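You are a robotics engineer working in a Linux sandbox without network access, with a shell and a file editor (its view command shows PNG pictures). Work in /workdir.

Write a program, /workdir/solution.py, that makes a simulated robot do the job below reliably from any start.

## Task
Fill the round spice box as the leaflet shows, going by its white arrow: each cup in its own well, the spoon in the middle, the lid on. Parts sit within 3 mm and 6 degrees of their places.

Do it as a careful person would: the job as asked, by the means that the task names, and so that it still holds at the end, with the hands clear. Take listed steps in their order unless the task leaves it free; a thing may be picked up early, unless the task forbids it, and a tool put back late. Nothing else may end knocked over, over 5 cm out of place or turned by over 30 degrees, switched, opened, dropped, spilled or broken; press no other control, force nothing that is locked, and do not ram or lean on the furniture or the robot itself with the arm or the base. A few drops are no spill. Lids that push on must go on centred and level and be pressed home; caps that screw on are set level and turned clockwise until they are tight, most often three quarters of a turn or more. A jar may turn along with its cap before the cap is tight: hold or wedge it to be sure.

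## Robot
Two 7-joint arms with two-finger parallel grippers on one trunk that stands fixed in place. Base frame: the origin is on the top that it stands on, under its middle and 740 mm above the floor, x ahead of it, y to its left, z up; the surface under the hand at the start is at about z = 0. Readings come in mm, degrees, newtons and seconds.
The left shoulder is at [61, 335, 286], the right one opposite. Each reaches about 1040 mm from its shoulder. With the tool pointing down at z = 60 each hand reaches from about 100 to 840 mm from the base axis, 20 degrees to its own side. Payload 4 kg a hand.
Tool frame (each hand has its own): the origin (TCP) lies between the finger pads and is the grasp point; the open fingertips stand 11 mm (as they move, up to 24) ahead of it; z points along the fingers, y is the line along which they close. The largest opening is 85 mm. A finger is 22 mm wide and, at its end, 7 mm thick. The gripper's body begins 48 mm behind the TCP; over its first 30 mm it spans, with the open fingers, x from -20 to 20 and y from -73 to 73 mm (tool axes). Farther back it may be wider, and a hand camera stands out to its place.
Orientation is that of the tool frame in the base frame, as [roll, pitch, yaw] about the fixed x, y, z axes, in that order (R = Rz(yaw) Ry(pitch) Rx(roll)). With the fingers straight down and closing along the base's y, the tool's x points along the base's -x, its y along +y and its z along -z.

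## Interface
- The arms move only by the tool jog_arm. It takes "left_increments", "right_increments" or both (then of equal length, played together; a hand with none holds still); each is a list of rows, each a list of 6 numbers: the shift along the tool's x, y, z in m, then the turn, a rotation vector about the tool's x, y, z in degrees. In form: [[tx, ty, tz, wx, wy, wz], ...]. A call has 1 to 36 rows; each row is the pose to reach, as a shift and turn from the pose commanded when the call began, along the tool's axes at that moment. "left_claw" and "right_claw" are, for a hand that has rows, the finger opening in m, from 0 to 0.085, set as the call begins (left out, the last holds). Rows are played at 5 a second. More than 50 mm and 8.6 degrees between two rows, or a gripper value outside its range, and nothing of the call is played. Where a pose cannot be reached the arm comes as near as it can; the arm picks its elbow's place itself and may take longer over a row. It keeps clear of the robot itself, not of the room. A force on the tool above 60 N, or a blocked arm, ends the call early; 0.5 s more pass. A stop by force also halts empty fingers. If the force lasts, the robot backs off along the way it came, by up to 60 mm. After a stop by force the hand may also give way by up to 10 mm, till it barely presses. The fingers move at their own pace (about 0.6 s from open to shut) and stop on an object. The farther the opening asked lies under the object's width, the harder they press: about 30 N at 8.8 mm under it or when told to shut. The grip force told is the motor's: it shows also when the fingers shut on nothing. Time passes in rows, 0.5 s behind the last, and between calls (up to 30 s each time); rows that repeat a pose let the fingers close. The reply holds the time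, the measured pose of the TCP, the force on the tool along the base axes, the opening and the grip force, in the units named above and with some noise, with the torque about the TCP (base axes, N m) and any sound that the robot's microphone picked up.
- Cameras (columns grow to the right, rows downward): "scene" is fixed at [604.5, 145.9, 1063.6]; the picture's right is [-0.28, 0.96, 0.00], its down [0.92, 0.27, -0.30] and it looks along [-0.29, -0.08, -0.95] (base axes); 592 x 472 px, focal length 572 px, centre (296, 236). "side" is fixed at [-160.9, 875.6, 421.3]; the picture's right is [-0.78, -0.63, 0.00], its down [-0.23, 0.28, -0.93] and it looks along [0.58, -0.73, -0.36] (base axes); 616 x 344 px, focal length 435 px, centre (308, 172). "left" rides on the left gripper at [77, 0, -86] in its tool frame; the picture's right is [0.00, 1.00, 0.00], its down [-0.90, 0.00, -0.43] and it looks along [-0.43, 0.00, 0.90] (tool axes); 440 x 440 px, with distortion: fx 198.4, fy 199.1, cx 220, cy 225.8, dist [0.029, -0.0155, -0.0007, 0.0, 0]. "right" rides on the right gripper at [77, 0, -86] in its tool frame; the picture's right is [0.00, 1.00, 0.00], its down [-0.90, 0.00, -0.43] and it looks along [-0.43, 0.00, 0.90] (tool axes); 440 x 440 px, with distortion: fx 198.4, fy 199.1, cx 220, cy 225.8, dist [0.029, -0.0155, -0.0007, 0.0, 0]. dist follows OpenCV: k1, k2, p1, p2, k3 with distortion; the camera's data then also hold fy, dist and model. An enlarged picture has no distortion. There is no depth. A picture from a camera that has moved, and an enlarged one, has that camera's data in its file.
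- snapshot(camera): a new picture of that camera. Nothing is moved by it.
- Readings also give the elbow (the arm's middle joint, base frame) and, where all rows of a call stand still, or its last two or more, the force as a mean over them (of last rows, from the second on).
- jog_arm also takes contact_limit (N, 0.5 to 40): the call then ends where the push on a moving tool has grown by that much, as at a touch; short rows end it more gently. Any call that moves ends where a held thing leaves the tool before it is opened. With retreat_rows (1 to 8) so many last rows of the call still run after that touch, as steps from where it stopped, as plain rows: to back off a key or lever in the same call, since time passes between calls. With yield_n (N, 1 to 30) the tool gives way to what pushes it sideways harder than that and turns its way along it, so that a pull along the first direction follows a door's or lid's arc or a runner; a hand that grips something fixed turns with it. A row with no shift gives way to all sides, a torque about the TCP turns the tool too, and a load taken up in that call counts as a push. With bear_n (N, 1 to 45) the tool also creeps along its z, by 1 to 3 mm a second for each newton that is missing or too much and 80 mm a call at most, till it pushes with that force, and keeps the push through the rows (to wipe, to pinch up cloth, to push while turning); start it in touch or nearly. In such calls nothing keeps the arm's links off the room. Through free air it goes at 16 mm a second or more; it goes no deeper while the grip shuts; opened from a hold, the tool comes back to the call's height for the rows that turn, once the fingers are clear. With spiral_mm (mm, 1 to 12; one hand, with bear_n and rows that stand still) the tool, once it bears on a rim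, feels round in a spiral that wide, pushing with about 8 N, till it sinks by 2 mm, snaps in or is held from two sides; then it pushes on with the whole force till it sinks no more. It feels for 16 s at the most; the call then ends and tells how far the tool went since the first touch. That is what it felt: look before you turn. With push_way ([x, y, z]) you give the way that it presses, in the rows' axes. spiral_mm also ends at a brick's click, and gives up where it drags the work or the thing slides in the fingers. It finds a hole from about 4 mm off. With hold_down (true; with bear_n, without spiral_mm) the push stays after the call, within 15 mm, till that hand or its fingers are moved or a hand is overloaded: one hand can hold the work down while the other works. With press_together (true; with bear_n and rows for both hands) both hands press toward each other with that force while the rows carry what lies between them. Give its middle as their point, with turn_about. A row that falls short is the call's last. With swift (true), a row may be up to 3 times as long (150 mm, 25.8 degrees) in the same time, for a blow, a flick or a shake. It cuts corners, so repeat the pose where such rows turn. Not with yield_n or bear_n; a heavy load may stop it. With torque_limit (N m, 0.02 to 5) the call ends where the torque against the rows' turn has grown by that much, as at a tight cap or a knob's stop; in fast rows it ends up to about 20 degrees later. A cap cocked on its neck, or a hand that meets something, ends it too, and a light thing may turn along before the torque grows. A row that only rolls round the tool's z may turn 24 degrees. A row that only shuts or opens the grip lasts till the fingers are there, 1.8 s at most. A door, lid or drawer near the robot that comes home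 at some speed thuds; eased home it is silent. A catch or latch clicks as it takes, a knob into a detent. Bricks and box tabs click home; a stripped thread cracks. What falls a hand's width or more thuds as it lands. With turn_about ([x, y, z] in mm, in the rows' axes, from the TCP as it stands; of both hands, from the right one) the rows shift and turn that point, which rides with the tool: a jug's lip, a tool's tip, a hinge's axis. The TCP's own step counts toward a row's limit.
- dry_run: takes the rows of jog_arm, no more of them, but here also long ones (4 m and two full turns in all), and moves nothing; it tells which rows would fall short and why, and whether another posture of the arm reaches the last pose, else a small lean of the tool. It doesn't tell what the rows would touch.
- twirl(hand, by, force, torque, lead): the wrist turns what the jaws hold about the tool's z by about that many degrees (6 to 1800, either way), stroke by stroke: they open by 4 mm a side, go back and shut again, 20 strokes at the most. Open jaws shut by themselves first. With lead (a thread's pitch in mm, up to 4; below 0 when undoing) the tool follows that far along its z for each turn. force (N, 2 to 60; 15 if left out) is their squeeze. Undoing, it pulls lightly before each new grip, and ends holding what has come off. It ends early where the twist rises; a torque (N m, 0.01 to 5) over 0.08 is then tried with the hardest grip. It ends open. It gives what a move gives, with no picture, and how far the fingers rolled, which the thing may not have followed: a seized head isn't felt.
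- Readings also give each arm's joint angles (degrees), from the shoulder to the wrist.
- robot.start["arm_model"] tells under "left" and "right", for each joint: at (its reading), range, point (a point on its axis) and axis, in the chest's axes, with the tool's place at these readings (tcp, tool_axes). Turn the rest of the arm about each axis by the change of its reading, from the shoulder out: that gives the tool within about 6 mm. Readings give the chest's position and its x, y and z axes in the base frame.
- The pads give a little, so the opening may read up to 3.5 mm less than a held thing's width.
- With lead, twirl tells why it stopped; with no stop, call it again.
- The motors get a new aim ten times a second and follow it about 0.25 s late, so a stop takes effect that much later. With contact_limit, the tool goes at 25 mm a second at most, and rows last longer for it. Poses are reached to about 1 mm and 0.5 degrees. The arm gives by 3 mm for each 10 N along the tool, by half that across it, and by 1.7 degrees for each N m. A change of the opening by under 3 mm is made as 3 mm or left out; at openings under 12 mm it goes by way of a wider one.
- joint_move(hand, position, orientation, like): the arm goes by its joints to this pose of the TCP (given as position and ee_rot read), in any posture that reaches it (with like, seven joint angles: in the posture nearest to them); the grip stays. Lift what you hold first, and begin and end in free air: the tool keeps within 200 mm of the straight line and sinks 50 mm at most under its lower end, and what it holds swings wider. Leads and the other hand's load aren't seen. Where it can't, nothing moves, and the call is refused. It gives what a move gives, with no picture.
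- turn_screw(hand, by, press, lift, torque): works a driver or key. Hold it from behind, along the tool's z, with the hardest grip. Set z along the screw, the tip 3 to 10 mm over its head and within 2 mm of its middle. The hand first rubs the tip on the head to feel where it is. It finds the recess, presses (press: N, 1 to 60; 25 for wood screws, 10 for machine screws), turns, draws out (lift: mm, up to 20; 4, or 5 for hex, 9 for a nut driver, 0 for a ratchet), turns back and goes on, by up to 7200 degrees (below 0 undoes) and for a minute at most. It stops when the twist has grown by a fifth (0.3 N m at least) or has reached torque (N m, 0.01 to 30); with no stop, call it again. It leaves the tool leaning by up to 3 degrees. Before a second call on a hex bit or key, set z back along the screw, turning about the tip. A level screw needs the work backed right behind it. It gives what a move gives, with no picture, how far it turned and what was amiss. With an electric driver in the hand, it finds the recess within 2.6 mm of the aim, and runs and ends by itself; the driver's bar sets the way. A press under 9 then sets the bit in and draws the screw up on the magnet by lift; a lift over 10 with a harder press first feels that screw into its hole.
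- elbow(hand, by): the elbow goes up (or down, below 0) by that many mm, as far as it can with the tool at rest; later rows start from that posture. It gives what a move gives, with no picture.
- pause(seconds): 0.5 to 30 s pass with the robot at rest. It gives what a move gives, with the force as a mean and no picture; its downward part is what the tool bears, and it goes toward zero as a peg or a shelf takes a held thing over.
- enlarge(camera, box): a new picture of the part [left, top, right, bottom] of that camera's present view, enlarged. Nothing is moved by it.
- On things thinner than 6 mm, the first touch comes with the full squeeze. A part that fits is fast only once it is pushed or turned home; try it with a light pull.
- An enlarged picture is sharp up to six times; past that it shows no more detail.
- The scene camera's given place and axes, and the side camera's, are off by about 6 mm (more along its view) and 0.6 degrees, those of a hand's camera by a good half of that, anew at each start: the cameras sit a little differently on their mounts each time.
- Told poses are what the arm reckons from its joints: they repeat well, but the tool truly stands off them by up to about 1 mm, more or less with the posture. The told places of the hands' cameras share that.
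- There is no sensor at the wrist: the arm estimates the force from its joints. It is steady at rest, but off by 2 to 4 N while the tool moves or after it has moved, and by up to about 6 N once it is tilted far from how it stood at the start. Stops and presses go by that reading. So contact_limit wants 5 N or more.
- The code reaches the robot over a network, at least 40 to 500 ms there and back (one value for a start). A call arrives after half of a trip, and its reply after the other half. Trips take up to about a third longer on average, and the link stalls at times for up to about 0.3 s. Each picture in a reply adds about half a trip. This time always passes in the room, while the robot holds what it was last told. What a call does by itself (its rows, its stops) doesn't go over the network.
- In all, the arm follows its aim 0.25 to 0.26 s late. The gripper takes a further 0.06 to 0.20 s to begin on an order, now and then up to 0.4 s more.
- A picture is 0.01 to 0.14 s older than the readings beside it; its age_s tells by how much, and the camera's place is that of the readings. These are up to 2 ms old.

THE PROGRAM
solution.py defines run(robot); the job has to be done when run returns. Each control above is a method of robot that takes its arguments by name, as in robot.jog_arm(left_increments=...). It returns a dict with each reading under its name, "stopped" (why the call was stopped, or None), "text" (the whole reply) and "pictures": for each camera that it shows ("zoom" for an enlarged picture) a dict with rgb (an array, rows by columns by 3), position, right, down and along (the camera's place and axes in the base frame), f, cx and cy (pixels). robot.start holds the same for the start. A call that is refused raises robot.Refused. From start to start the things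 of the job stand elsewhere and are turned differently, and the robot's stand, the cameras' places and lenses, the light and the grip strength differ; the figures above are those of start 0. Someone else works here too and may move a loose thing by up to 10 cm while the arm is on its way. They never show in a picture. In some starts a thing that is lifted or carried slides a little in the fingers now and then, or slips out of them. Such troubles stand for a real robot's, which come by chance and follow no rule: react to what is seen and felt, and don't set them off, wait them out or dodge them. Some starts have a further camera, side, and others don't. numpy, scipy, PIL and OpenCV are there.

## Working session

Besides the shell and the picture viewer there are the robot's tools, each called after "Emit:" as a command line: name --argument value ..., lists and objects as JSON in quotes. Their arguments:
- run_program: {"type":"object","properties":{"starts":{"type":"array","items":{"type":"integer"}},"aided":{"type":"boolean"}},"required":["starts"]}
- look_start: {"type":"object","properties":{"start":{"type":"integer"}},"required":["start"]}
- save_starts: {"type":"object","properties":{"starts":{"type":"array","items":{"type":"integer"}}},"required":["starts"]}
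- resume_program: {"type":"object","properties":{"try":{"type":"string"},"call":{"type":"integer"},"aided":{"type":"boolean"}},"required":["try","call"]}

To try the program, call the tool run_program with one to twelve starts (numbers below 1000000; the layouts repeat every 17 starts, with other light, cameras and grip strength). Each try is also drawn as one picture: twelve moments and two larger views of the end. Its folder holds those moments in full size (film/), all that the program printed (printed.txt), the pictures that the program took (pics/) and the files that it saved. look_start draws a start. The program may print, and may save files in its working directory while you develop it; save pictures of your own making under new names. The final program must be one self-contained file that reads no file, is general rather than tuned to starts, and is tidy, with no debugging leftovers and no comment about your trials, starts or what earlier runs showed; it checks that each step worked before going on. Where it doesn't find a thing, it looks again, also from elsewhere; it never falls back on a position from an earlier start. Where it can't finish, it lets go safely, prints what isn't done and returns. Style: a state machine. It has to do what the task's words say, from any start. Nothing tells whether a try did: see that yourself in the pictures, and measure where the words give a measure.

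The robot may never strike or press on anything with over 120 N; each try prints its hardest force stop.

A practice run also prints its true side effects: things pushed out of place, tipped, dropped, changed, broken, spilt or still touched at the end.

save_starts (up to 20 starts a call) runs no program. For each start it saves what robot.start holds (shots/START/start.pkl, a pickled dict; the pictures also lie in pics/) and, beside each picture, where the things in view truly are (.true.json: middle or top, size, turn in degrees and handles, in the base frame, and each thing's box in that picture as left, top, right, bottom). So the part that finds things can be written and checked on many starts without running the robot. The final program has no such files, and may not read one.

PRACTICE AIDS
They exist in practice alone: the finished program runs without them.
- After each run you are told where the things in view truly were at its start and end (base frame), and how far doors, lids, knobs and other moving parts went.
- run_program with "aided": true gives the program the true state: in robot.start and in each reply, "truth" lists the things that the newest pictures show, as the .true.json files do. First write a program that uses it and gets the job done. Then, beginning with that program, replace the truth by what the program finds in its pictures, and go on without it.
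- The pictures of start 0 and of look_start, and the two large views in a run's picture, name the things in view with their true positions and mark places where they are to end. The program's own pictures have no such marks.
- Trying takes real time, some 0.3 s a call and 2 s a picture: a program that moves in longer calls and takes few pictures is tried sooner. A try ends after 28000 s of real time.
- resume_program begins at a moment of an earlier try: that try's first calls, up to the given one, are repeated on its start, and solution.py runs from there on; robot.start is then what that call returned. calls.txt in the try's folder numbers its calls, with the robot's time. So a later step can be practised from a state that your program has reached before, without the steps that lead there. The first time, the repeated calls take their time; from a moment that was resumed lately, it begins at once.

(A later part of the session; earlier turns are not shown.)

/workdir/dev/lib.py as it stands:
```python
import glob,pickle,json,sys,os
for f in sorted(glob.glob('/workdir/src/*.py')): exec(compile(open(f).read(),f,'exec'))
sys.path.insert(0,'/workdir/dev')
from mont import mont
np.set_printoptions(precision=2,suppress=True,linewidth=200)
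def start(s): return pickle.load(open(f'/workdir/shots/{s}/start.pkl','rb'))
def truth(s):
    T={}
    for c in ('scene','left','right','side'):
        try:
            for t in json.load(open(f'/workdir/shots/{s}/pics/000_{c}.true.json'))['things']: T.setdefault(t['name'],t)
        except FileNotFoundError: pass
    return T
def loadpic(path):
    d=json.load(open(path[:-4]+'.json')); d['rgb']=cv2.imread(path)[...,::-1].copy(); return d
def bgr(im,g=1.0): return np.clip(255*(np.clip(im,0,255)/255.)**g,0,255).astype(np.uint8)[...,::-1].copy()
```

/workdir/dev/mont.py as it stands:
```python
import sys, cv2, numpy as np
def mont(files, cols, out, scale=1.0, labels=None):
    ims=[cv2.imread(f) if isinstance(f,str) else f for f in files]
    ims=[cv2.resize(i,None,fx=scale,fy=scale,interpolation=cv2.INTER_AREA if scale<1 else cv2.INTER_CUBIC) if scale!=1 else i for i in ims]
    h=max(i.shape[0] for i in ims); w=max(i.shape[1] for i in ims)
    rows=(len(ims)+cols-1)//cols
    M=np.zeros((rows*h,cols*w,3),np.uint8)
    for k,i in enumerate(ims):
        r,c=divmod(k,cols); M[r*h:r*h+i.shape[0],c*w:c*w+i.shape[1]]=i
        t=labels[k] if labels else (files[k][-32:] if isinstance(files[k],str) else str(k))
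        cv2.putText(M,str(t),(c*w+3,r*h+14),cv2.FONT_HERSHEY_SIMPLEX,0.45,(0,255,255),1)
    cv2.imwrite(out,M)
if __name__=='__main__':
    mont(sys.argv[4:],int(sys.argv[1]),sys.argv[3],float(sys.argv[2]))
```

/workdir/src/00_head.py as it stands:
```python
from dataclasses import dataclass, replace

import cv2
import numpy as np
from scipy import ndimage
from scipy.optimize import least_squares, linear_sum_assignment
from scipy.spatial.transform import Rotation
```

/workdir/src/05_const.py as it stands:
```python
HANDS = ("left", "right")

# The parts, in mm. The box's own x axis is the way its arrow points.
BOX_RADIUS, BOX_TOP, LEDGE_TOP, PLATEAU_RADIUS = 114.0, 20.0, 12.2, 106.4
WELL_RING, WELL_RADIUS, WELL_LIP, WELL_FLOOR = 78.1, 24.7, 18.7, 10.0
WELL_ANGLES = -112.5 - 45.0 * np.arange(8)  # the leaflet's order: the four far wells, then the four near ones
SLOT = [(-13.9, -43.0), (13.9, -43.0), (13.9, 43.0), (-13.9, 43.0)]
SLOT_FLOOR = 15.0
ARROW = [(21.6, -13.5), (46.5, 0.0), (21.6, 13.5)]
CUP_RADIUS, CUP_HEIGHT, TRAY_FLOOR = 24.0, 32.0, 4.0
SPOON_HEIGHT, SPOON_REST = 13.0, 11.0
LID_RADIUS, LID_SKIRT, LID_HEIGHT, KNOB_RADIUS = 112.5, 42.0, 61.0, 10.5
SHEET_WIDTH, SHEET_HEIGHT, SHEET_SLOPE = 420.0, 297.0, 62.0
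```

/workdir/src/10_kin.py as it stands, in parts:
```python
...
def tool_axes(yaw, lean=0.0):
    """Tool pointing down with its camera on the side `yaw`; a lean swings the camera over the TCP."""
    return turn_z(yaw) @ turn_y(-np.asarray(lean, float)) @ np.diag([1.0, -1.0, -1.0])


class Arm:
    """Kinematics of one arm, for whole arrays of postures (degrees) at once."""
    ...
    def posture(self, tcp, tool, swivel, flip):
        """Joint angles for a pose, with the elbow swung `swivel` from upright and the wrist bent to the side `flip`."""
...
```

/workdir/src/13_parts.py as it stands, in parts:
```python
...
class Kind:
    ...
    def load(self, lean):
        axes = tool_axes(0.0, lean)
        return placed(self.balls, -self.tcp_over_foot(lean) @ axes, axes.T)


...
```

View /workdir/dev/m1.png

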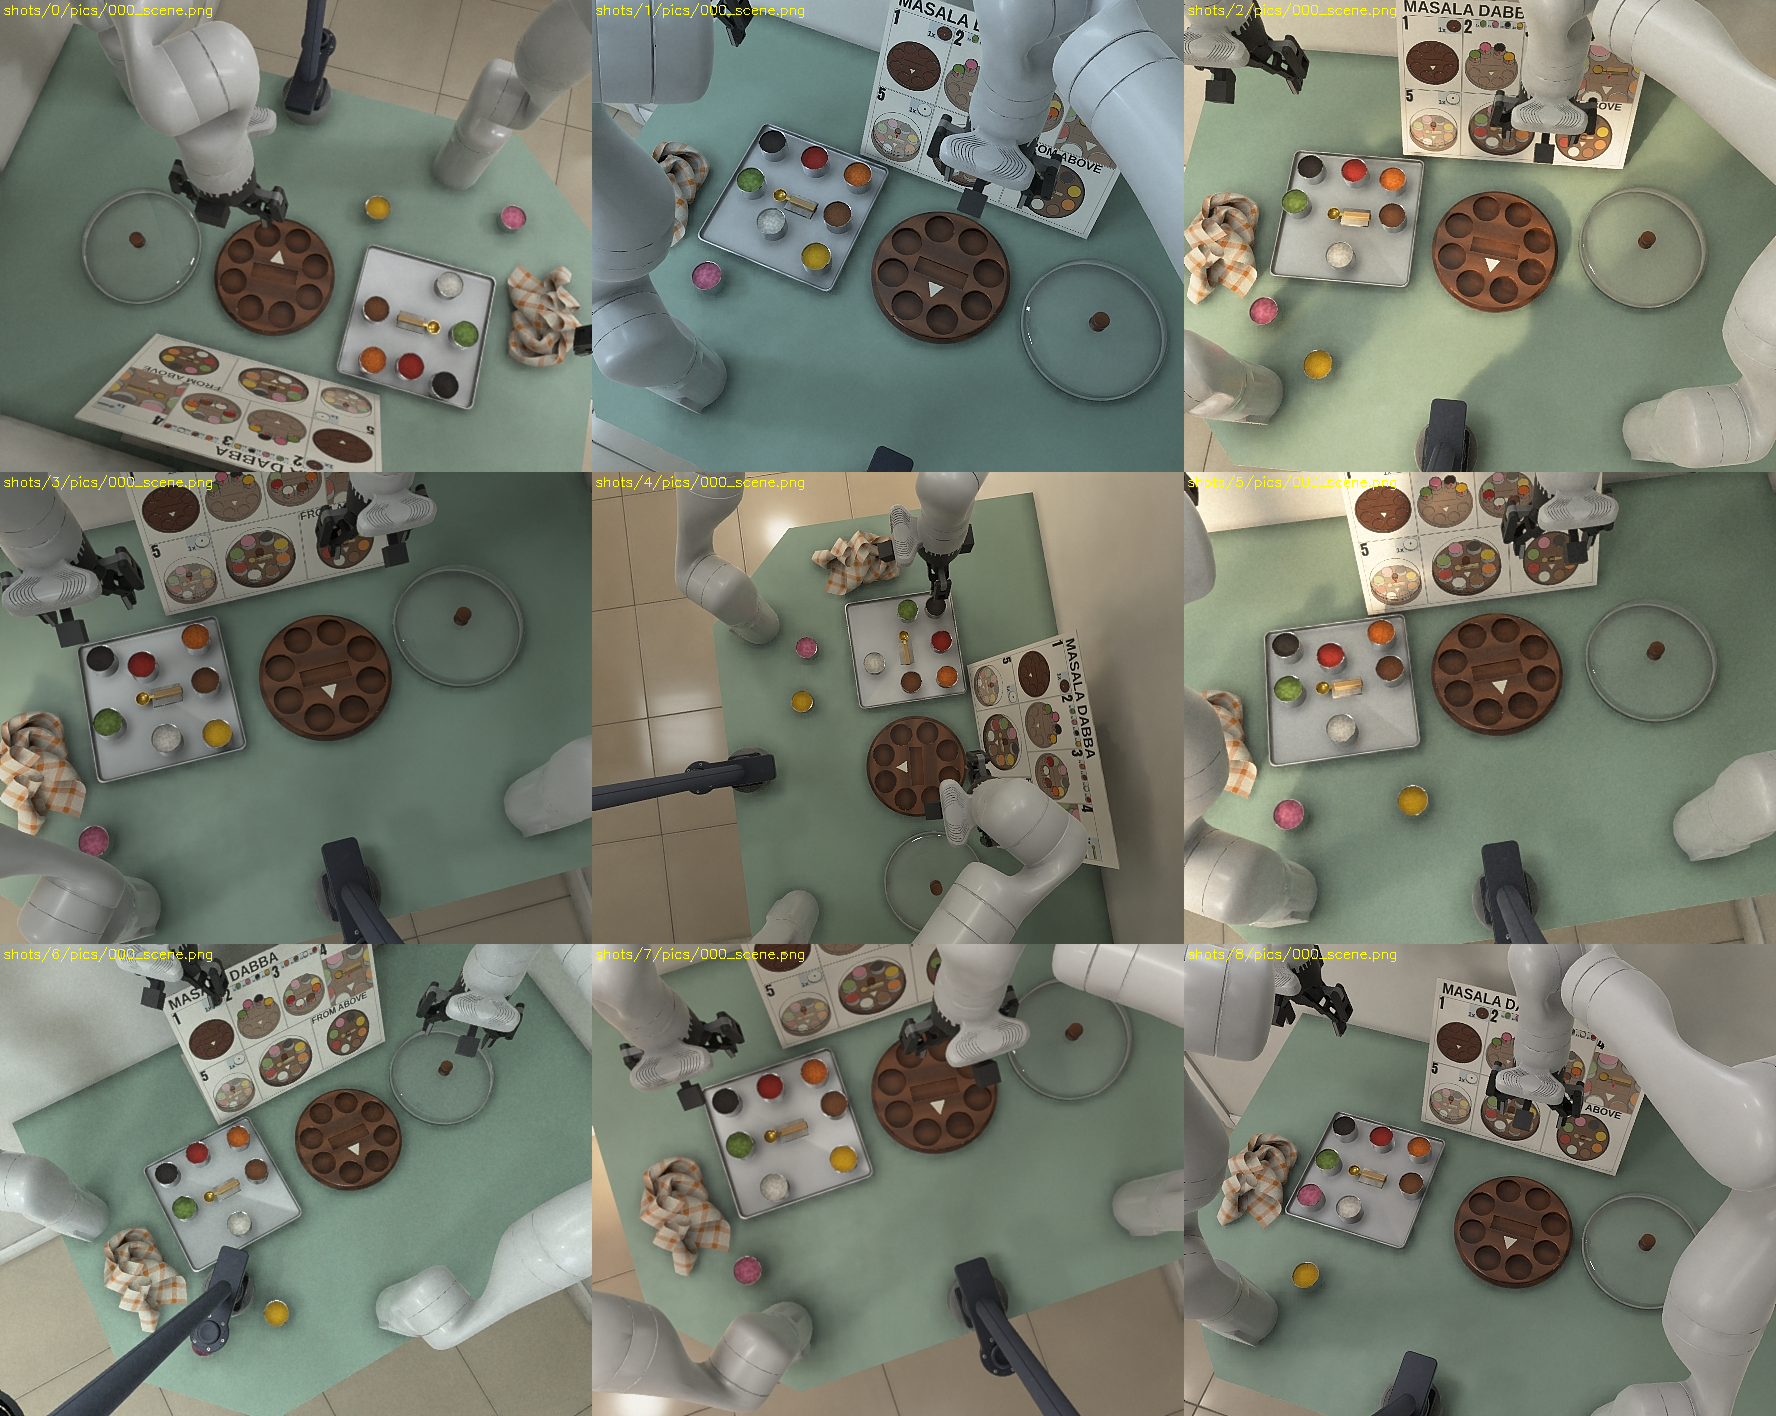

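View /workdir/dev/m2.png

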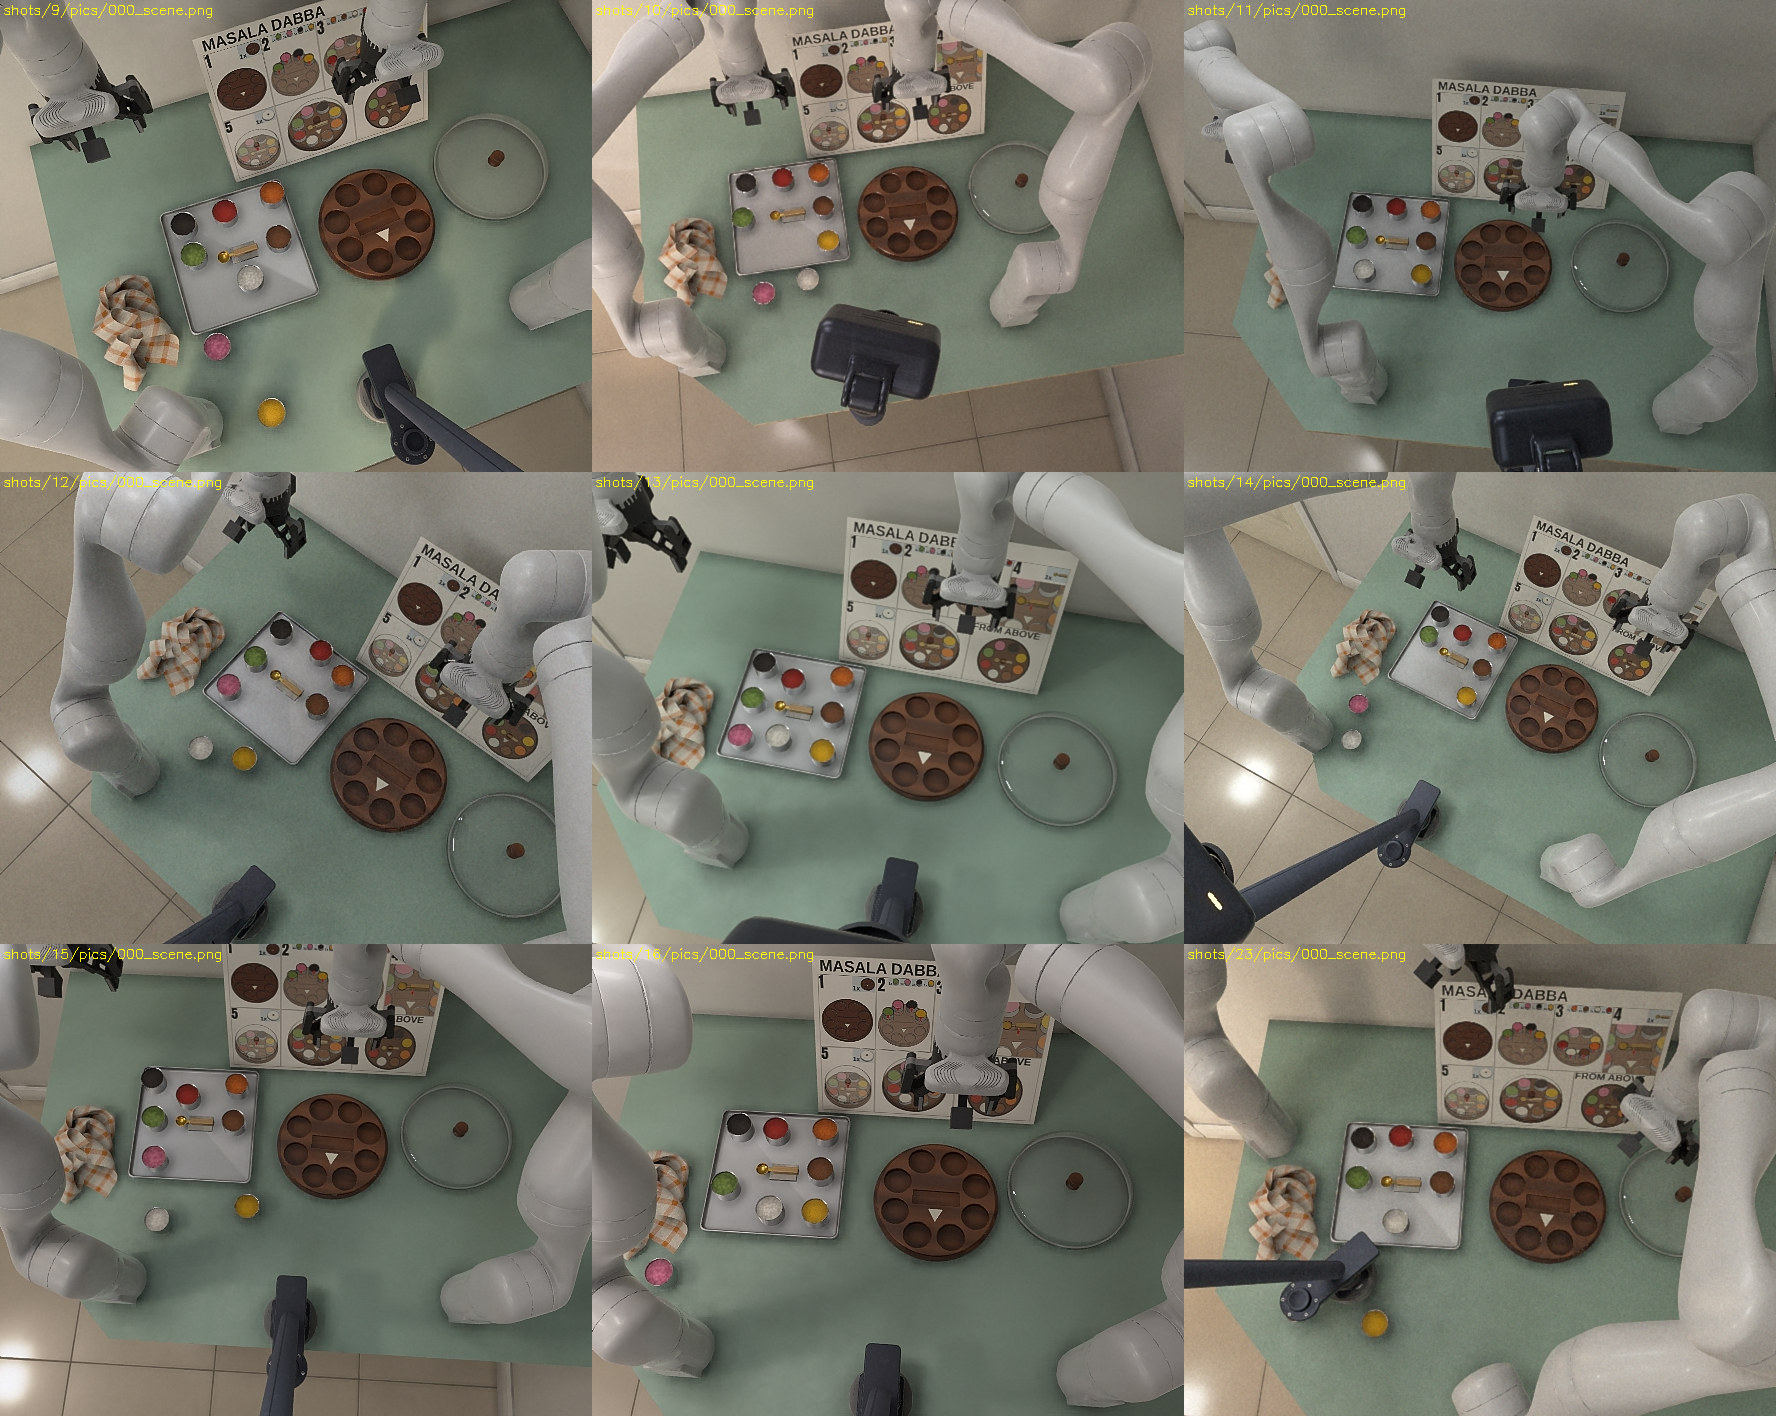

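```bash
cd /workdir; export OMP_NUM_THREADS=1; python dev/mont.py 4 0.8 dev/m1.png runs/004_start13/pics/0{02,03,04,05,08,09,10,11,12,13,17,20,25,28,33,36}_zoom.png
```

```text
(no output)
```

View /workdir/dev/m1.png

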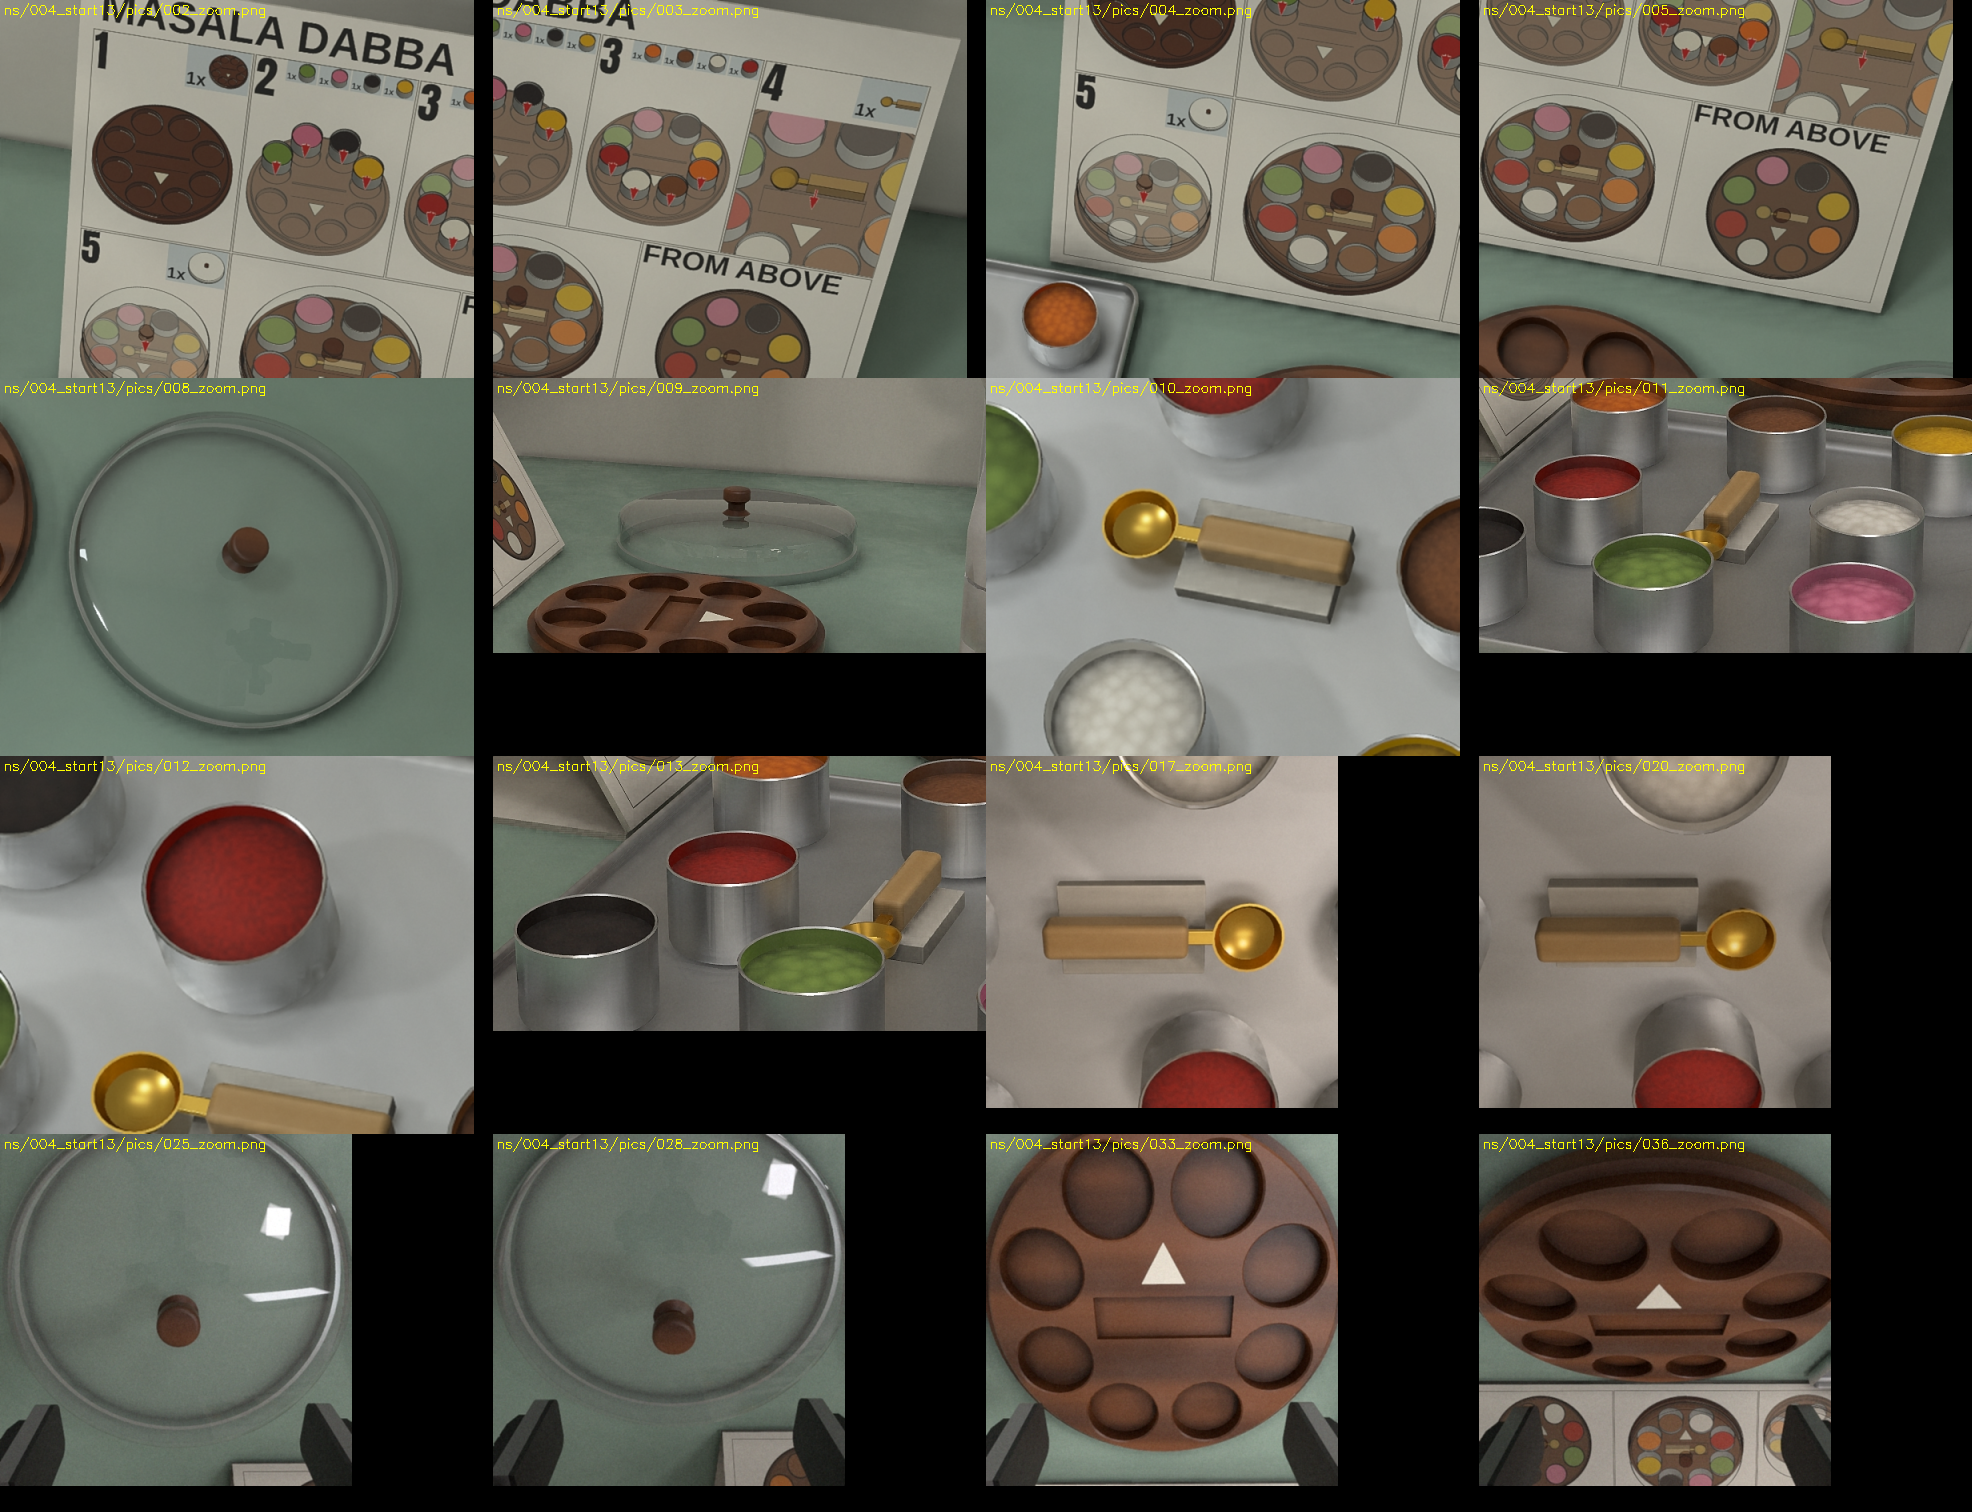

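```bash
cd /workdir; export OMP_NUM_THREADS=1; python - <<'E'
exec(open('/workdir/dev/lib.py').read())
d=start(0)
print(d.keys()); print(d['arm_model']['left']['range']); print({k:(v if k!='rgb' else v.shape) for k,v in d['pictures']['left'].items()})
log=pickle.load(open('runs/007_start9/log.pkl','rb'))
for k,a,r in log[:6]: print(k, r.keys(), r['text'][:600])
for k,a,r in log:
    if k=='jog': print(r['text']); break
for k,a,r in log:
    if k=='snap': print(r['text'], r.keys()); break
E
```

```text
dict_keys(['stopped', 'text', 'clock', 'left_position', 'left_ee_rot', 'left_wrist_force', 'left_moment', 'left_width', 'left_gripper_force', 'left_joint angles', 'left_elbow', 'right_position', 'right_ee_rot', 'right_wrist_force', 'right_moment', 'right_width', 'right_gripper_force', 'right_joint angles', 'right_elbow', 'chest position', 'chest axes', 'pictures', 'arm_model'])
[[-175.0, 175.0], [-126.0, 126.0], [-175.0, 175.0], [2.0, 145.0], [-175.0, 175.0], [-117.0, 117.0], [-175.0, 175.0]]
{'position': array([348.7, 521.6, 415.8]), 'right': array([0., 1., 0.]), 'down': array([ 0.9 , -0.  ,  0.43]), 'along': array([ 0.43,  0.  , -0.9 ]), 'f': 198.4, 'cx': 220.0, 'cy': 225.8, 'fy': 199.1, 'dist': array([ 0.03, -0.02, -0.  ,  0.  ,  0.  ]), 'model': 'radial', 'age_s': 0.114, 'rgb': (440, 440, 3)}
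start dict_keys(['stopped', 'text', 'clock', 'left_position', 'left_ee_rot', 'left_wrist_force', 'left_moment', 'left_width', 'left_gripper_force', 'left_joint angles', 'left_elbow', 'right_position', 'right_ee_rot', 'right_wrist_force', 'right_moment', 'right_width', 'right_gripper_force', 'right_joint angles', 'right_elbow', 'chest position', 'chest axes', 'truth', 'pictures', 'arm_model']) clock: 0.0
left_position: [461.5, 286.4, 336.2]
left_ee_rot: [-179.7, 0.0, -179.6]
left_wrist_force: [0.0, 0.0, 0.0]
left_moment: [0.0, 0.0, 0.0]
left_width: 85.3
left_gripper_force: 0.0
left_joint angles: [-38.5, 25.5, -68.0, 84.8, 23.4, 85.4, 150.3]
left_elbow: [192.0, 447.0, 668.0]
right_position: [443.9, -123.5, 265.7]
right_ee_rot: [179.8, 0.1, 180.0]
right_wrist_force: [0.0, 0.0, 0.0]
right_moment: [0.0, 0.0, 0.0]
right_width: 85.3
right_gripper_force: 0.1
right_joint angles: [3.8, 23.2, -35.1, 89.7, 13.7, 71.2, 139.0]
right_elbow: [223.0, -326.1, 674.1]
chest position: [-0.1, 0.1, 285.7
jm dict_keys(['stopped', 'text', 'clock', 'left_position', 'left_ee_rot', 'left_wrist_force', 'left_moment', 'left_width', 'left_gripper_force', 'left_joint angles', 'left_elbow', 'right_position', 'right_ee_rot', 'right_wrist_force', 'right_moment', 'right_width', 'right_gripper_force', 'right_joint angles', 'right_elbow', 'chest position', 'chest axes', 'truth', 'pictures']) clock: 3.3
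left_position: [461.5, 286.4, 336.1]
left_ee_rot: [-179.7, -0.1, -179.6]
left_wrist_force: [-0.1, 0.0, 0.0]
left_moment: [0.07, -0.02, -0.01]
left_width: 85.3
left_gripper_force: 0.0
left_joint angles: [-38.6, 25.5, -68.0, 84.9, 23.4, 85.3, 150.3]
left_elbow: [192.0, 447.0, 668.0]
right_position: [329.5, -330.3, 380.2]
right_ee_rot: [179.8, -0.2, 90.1]
right_wrist_force: [0.3, 0.8, 1.7]
right_moment: [0.02, 0.07, -0.13]
right_width: 85.3
right_gripper_force: 0.0
right_joint angles: [-1.0, -6.2, -0.4, 98.8, -0.2, 87.2, 90.7]
right_elbow: [13.9, -335.1, 704.0]
chest position: [-0.1, 0
zoom dict_keys(['stopped', 'text', '3.22 times; it has an f, cx and cy of its own', 'truth', 'pictures']) 3.22 times; it has an f, cx and cy of its own
zoom dict_keys(['stopped', 'text', '3.55 times; it has an f, cx and cy of its own', 'truth', 'pictures']) 3.55 times; it has an f, cx and cy of its own
jm dict_keys(['stopped', 'text', 'clock', 'left_position', 'left_ee_rot', 'left_wrist_force', 'left_moment', 'left_width', 'left_gripper_force', 'left_joint angles', 'left_elbow', 'right_position', 'right_ee_rot', 'right_wrist_force', 'right_moment', 'right_width', 'right_gripper_force', 'right_joint angles', 'right_elbow', 'chest position', 'chest axes', 'truth', 'pictures']) clock: 9.2
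left_position: [350.1, 249.6, 119.6]
left_ee_rot: [-179.9, 0.0, -97.9]
left_wrist_force: [0.9, -0.6, 2.4]
left_moment: [0.21, -0.16, -0.04]
left_width: 85.3
left_gripper_force: 0.0
left_joint angles: [13.8, 17.0, -1.7, 128.6, 0.8, 34.3, 81.8]
left_elbow: [180.0, 306.1, 688.0]
right_position: [329.8, -330.1, 380.1]
right_ee_rot: [179.9, -0.1, 90.2]
right_wrist_force: [0.3, 0.7, 1.7]
right_moment: [0.04, 0.07, -0.14]
right_width: 85.3
right_gripper_force: 0.1
right_joint angles: [-0.9, -6.1, -0.5, 98.8, -0.2, 87.2, 90.7]
right_elbow: [15.0, -335.0, 704.1]
chest position: [-0.1, 0.1, 2
jog dict_keys(['stopped', 'text', 'clock', 'left_position', 'left_ee_rot', 'left_wrist_force', 'left_mean force', 'left_moment', 'left_width', 'left_gripper_force', 'left_joint angles', 'left_elbow', 'right_position', 'right_ee_rot', 'right_wrist_force', 'right_mean force', 'right_moment', 'right_width', 'right_gripper_force', 'right_joint angles', 'right_elbow', "left joints allow a turn about the tool's z of", 'chest position', 'chest axes', 'truth', 'pictures']) clock: 11.6
left_position: [349.4, 250.8, 120.7]
left_ee_rot: [-179.9, 0.0, -97.4]
left_wrist_force: [0.6, 0.2, 1.4]
left_mean force: [0.49, -0.71, 2.17]
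left_moment: [0.08, -0.29, -0.11]
left_width: 85.3
left_gripper_force: 0.1
left_joint angles: [13.7, 16.7, -1.6, 128.6, 0.8, 34.5, 81.6]
left_elbow: [179.0, 306.9, 689.2]
right_position: [329.8, -330.1, 380.1]
right_ee_rot: [179.9, -0.1, 90.2]
right_wrist_force: [0.2, 0.7, 1.8]
right_mean force: [0.24, 0.74, 1.76]
right_moment: [0.04, 0.05, -0.13]
right_width: 85.3
right_gripper_force: 0.0
right_joint angles: [-0.9, -6.1, -0.5, 98.8, -0.2, 87
clock: 11.6
left_position: [349.4, 250.8, 120.7]
left_ee_rot: [-179.9, 0.0, -97.4]
left_wrist_force: [0.6, 0.2, 1.4]
left_mean force: [0.49, -0.71, 2.17]
left_moment: [0.08, -0.29, -0.11]
left_width: 85.3
left_gripper_force: 0.1
left_joint angles: [13.7, 16.7, -1.6, 128.6, 0.8, 34.5, 81.6]
left_elbow: [179.0, 306.9, 689.2]
right_position: [329.8, -330.1, 380.1]
right_ee_rot: [179.9, -0.1, 90.2]
right_wrist_force: [0.2, 0.7, 1.8]
right_mean force: [0.24, 0.74, 1.76]
right_moment: [0.04, 0.05, -0.13]
right_width: 85.3
right_gripper_force: 0.0
right_joint angles: [-0.9, -6.1, -0.5, 98.8, -0.2, 87.2, 90.7]
right_elbow: [15.0, -335.0, 704.1]
left joints allow a turn about the tool's z of: [180.0, -350.0]
chest position: [-0.1, 0.1, 285.7]
chest axes: [[1.0, 0.0, 0.0], [0.0, 1.0, 0.0], [0.0, 0.0, 1.0]]
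taken dict_keys(['stopped', 'text', 'taken', 'truth', 'pictures'])
```

```bash
cd /workdir; export OMP_NUM_THREADS=1; cat > dev/exp2.py <<'E'

def run(robot):
    np.set_printoptions(precision=2, suppress=True, linewidth=200)
    r = robot.start
    arm = Arm(r['arm_model']['left'], np.array(r['chest position']), r['chest axes'])
    p = np.array([330., 250, 150]); R = tool_axes(100)
    q, _ = arm.posture(p, R, np.array(0.), np.array(1))
    r = robot.joint_move(hand='left', position=p.tolist(), orientation=Rotation.from_matrix(R).as_euler('xyz', degrees=True).tolist(), like=q.tolist())
    def show(t, aim):
        Rm = Rotation.from_euler('xyz', r['left_ee_rot'], degrees=True)
        print(t, 'err', np.array(r['left_position'])-aim, (Rm*Rotation.from_matrix(R).inv()).as_rotvec(degrees=True), r['left_wrist_force'], r['clock'])
    show('jm', p)
    r = robot.pause(seconds=1); show('pause', p)
    def jog(t, d, n=1, still=2, **k):
        nonlocal r, p
        d = np.array(d, float); p = p+d
        rows = [list(np.r_[R.T@d/1000*min(i, n)/n, 0, 0, 0]) for i in range(1, n+still+1)]
        r = robot.jog_arm(left_increments=rows, **k); show(t, p)
    for i in range(4): jog('zero', [0, 0, 0])
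    r = robot.pause(seconds=1); show('pause', p)
    for i in range(4): jog('x+0.5', [0.5, 0, 0])
    for i in range(4): jog('x-0.5', [-0.5, 0, 0])
    for i in range(3): jog('y+1', [0, 1, 0])
    for i in range(3): jog('y-1', [0, -1, 0])
    for i in range(3):
        jog('down', [0, 0, -40], 4); r = robot.pause(seconds=1); show('pause', p); jog('up', [0, 0, 40], 4)
    for i in range(3):
        jog('down cl', [0, 0, -40], 10, contact_limit=10); jog('up', [0, 0, 40], 2, 0)
    for i in range(3):
        jog('down', [0, 0, -10], 4, 6)
    for i in range(3):
        jog('far', [80, -100, 0], 5); jog('back', [-80, 100, 0], 5)
E
cat src/00_head.py src/05_const.py src/10_kin.py dev/exp2.py > solution.py
```

```text
(no output)
```

Emit:
run_program --starts '[13]' --aided true

```text
start 13: the program ran to its end; ended at 74 s after 45 calls; force stops 0; side effects: none; picture: runs/008_start13/film.png
truly, at the start (base frame, mm): spice box middle [318.0, -2.0, 10.0], turned -89.0 degrees; turmeric cup middle [256.0, 190.0, 20.0], turned -90.0 degrees; clove cup middle [420.0, 354.0, 20.0], turned -90.0 degrees; rose petal cup middle [256.0, 354.0, 20.0], turned -90.0 degrees; cardamom cup middle [338.0, 354.0, 20.0], turned -90.0 degrees; chilli cup middle [395.0, 287.0, 20.0], turned 105.0 degrees; rock sugar cup middle [269.0, 282.0, 20.0], turned 148.0 degrees; cinnamon cup middle [338.0, 190.0, 20.0], turned -90.0 degrees; dried peel cup middle [420.0, 190.0, 20.0], turned -90.0 degrees; spice spoon middle [338.0, 272.0, 18.0], turned -90.0 degrees; clear lid middle [319.0, -257.0, 31.0], turned -90.0 degrees; spice box leaflet middle [570.0, 2.0, 133.0], turned -90.0 degrees; napkin middle [265.0, 493.0, 20.0], its own corners [[274.0, 507.0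, 1.0], [168.0, 437.0, 3.0], [165.0, 533.0, 8.0], [269.0, 468.0, 54.0]], 19% lying open; cup tray middle [338.0, 272.0, 7.0], turned -90.0 degrees
truly, at the end (base frame, mm): spice box middle [318.0, -2.0, 10.0], turned -89.0 degrees; turmeric cup middle [256.0, 190.0, 20.0], turned -90.0 degrees; clove cup middle [420.0, 354.0, 20.0], turned -90.0 degrees; rose petal cup middle [256.0, 354.0, 20.0], turned -90.0 degrees; cardamom cup middle [338.0, 354.0, 20.0], turned -90.0 degrees; chilli cup middle [395.0, 287.0, 20.0], turned 105.0 degrees; rock sugar cup middle [269.0, 282.0, 20.0], turned 148.0 degrees; cinnamon cup middle [338.0, 190.0, 20.0], turned -90.0 degrees; dried peel cup middle [420.0, 190.0, 20.0], turned -90.0 degrees; spice spoon middle [338.0, 272.0, 18.0], turned -90.0 degrees; clear lid middle [319.0, -257.0, 31.0], turned -90.0 degrees; cup tray middle [338.0, 272.0, 7.0], turned -90.0 degrees; spice box leaflet middle [570.0, 2.0, 133.0], turned -90.0 degrees; napkin middle [265.0, 493.0, 20.0], its own corners [[274.0, 507.0, 1.0], [168.0, 437.0, 3.0], [165.0, 533.0, 8.0], [269.0, 468.0, 54.0]], 19% lying open
6  0.3 -0.4] [ 0.  -0.  -0.1] [0.0, 1.0, -1.4] 11.8
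x+0.5 err [ 0.1  0.2 -0.5] [ 0.1   0.02 -0.1 ] [-0.7, 0.6, -1.5] 13.0
x+0.5 err [-0.4  0.2 -0.4] [ 0.  -0.  -0.1] [-0.7, 0.8, -1.5] 14.1
x+0.5 err [0.3 0.4 0.6] [ 0.  -0.  -0.1] [-0.8, 0.7, -2.1] 15.3
x-0.5 err [0.7 0.4 0.6] [ 0.  -0.  -0.1] [-0.8, 0.9, -2.3] 16.5
x-0.5 err [0.3 0.2 0.5] [ 0.  -0.  -0.1] [-0.2, 0.9, -2.0] 17.6
x-0.5 err [0.7 0.2 0.4] [ 0.  -0.  -0.1] [-0.2, 1.0, -1.9] 18.8
x-0.5 err [0.2 0.2 0.5] [ 0.  -0.  -0.1] [0.2, 1.3, -2.1] 20.0
y+1 err [-0.1 -0.1  0.4] [ 0.  -0.  -0.1] [0.0, 1.0, -1.9] 21.1
y+1 err [-0.4  0.1  0.4] [ 0.  -0.  -0.1] [0.6, 0.7, -2.0] 22.3
y+1 err [0.2 0.3 0.4] [ 0.1   0.02 -0.1 ] [0.4, 0.8, -1.4] 23.5
y-1 err [-0.3  0.3  0.4] [ 0.  -0.  -0.1] [0.8, 0.9, -1.1] 24.7
y-1 err [-0.4  0.1  0.3] [ 0.1   0.02 -0.1 ] [0.8, 1.2, -0.9] 25.8
y-1 err [0.1 0.  0.4] [ 0.1   0.02 -0.1 ] [0.4, 1.3, -0.8] 27.0
down err [-0.6 -0.3 -0.2] [ 0.1   0.02 -0.1 ] [0.4, 0.2, 0.8] 28.8
pause err [-0.4 -0.3 -0.1] [ 0.  -0.  -0.1] [0.5, 0.0, 0.5] 30.3
up err [-0.1  0.   0. ] [ 0.1   0.02 -0.1 ] [-0.5, 0.2, -3.1] 32.1
down err [-0.1  0.   0.1] [ 0.1   0.02 -0.1 ] [-1.1, 0.5, -1.4] 33.9
pause err [0.  0.  0.2] [ 0.  -0.  -0.1] [-1.1, 0.4, -1.3] 35.4
up err [ 0.  -0.2 -0.1] [ 0.  -0.  -0.1] [-0.8, 1.1, -2.1] 37.2
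down err [-0.4  0.  -0.1] [ 0.1   0.02 -0.1 ] [-0.4, -0.3, -0.5] 39.0
pause err [-0.3  0.   0. ] [ 0.  -0.  -0.1] [-0.4, -0.4, -0.5] 40.5
up err [-0.3 -0.1  0.1] [ 0.1   0.02 -0.1 ] [0.3, 0.1, -1.8] 42.3
down cl err [-0.4  0.3  0.3] [ 0.  -0.  -0.1] [0.5, -0.6, 0.0] 45.3
up err [-0.1  0.4  0.4] [ 0.02 -0.1  -0.1 ] [0.3, 1.4, -1.9] 46.2
down cl err [ 0.2 -0.2 -0.2] [ 0.1   0.02 -0.1 ] [-0.8, 0.0, -0.6] 49.2
up err [-0.6  0.4  0.1] [ 0.02 -0.1  -0.1 ] [-0.5, 0.1, -1.2] 50.2
down cl err [-0.3 -0.2  0.2] [ 0.  -0.  -0.1] [-0.5, -1.2, -0.2] 53.2
up err [-0.1  0.4  0.6] [ 0.02 -0.1  -0.1 ] [-0.5, 0.4, -2.8] 54.1
down err [-0.2 -0.2 -0.2] [ 0.  -0.  -0.1] [0.8, 0.4, -0.7] 56.7
down err [ 0.  -0.1  0.1] [ 0.  -0.  -0.1] [0.4, 0.7, -0.5] 59.3
down err [0.3 0.  0.4] [ 0.  -0.  -0.1] [-0.6, -0.7, -0.4] 61.9
far err [-0.2 -0.1  0. ] [ 0.1   0.02 -0.2 ] [-0.6, 0.8, -1.0] 63.8
back err [-0.3 -0.4 -0.1] [-0.   0.  -0.2] [0.5, -1.0, -1.1] 65.8
far err [-0.2 -0.2  0. ] [ 0.1   0.02 -0.1 ] [0.2, 0.1, -0.5] 67.8
back err [ 0.   0.2 -0.1] [-0.   0.  -0.1] [1.0, -0.1, -2.4] 69.8
far err [ 0.   0.1 -0.5] [ 0.1   0.02 -0.1 ] [-0.9, 2.8, -0.6] 71.7
back err [-0.1  0.1  0.1] [-0.   0.  -0.1] [0.2, -0.9, -1.0] 73.7
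```

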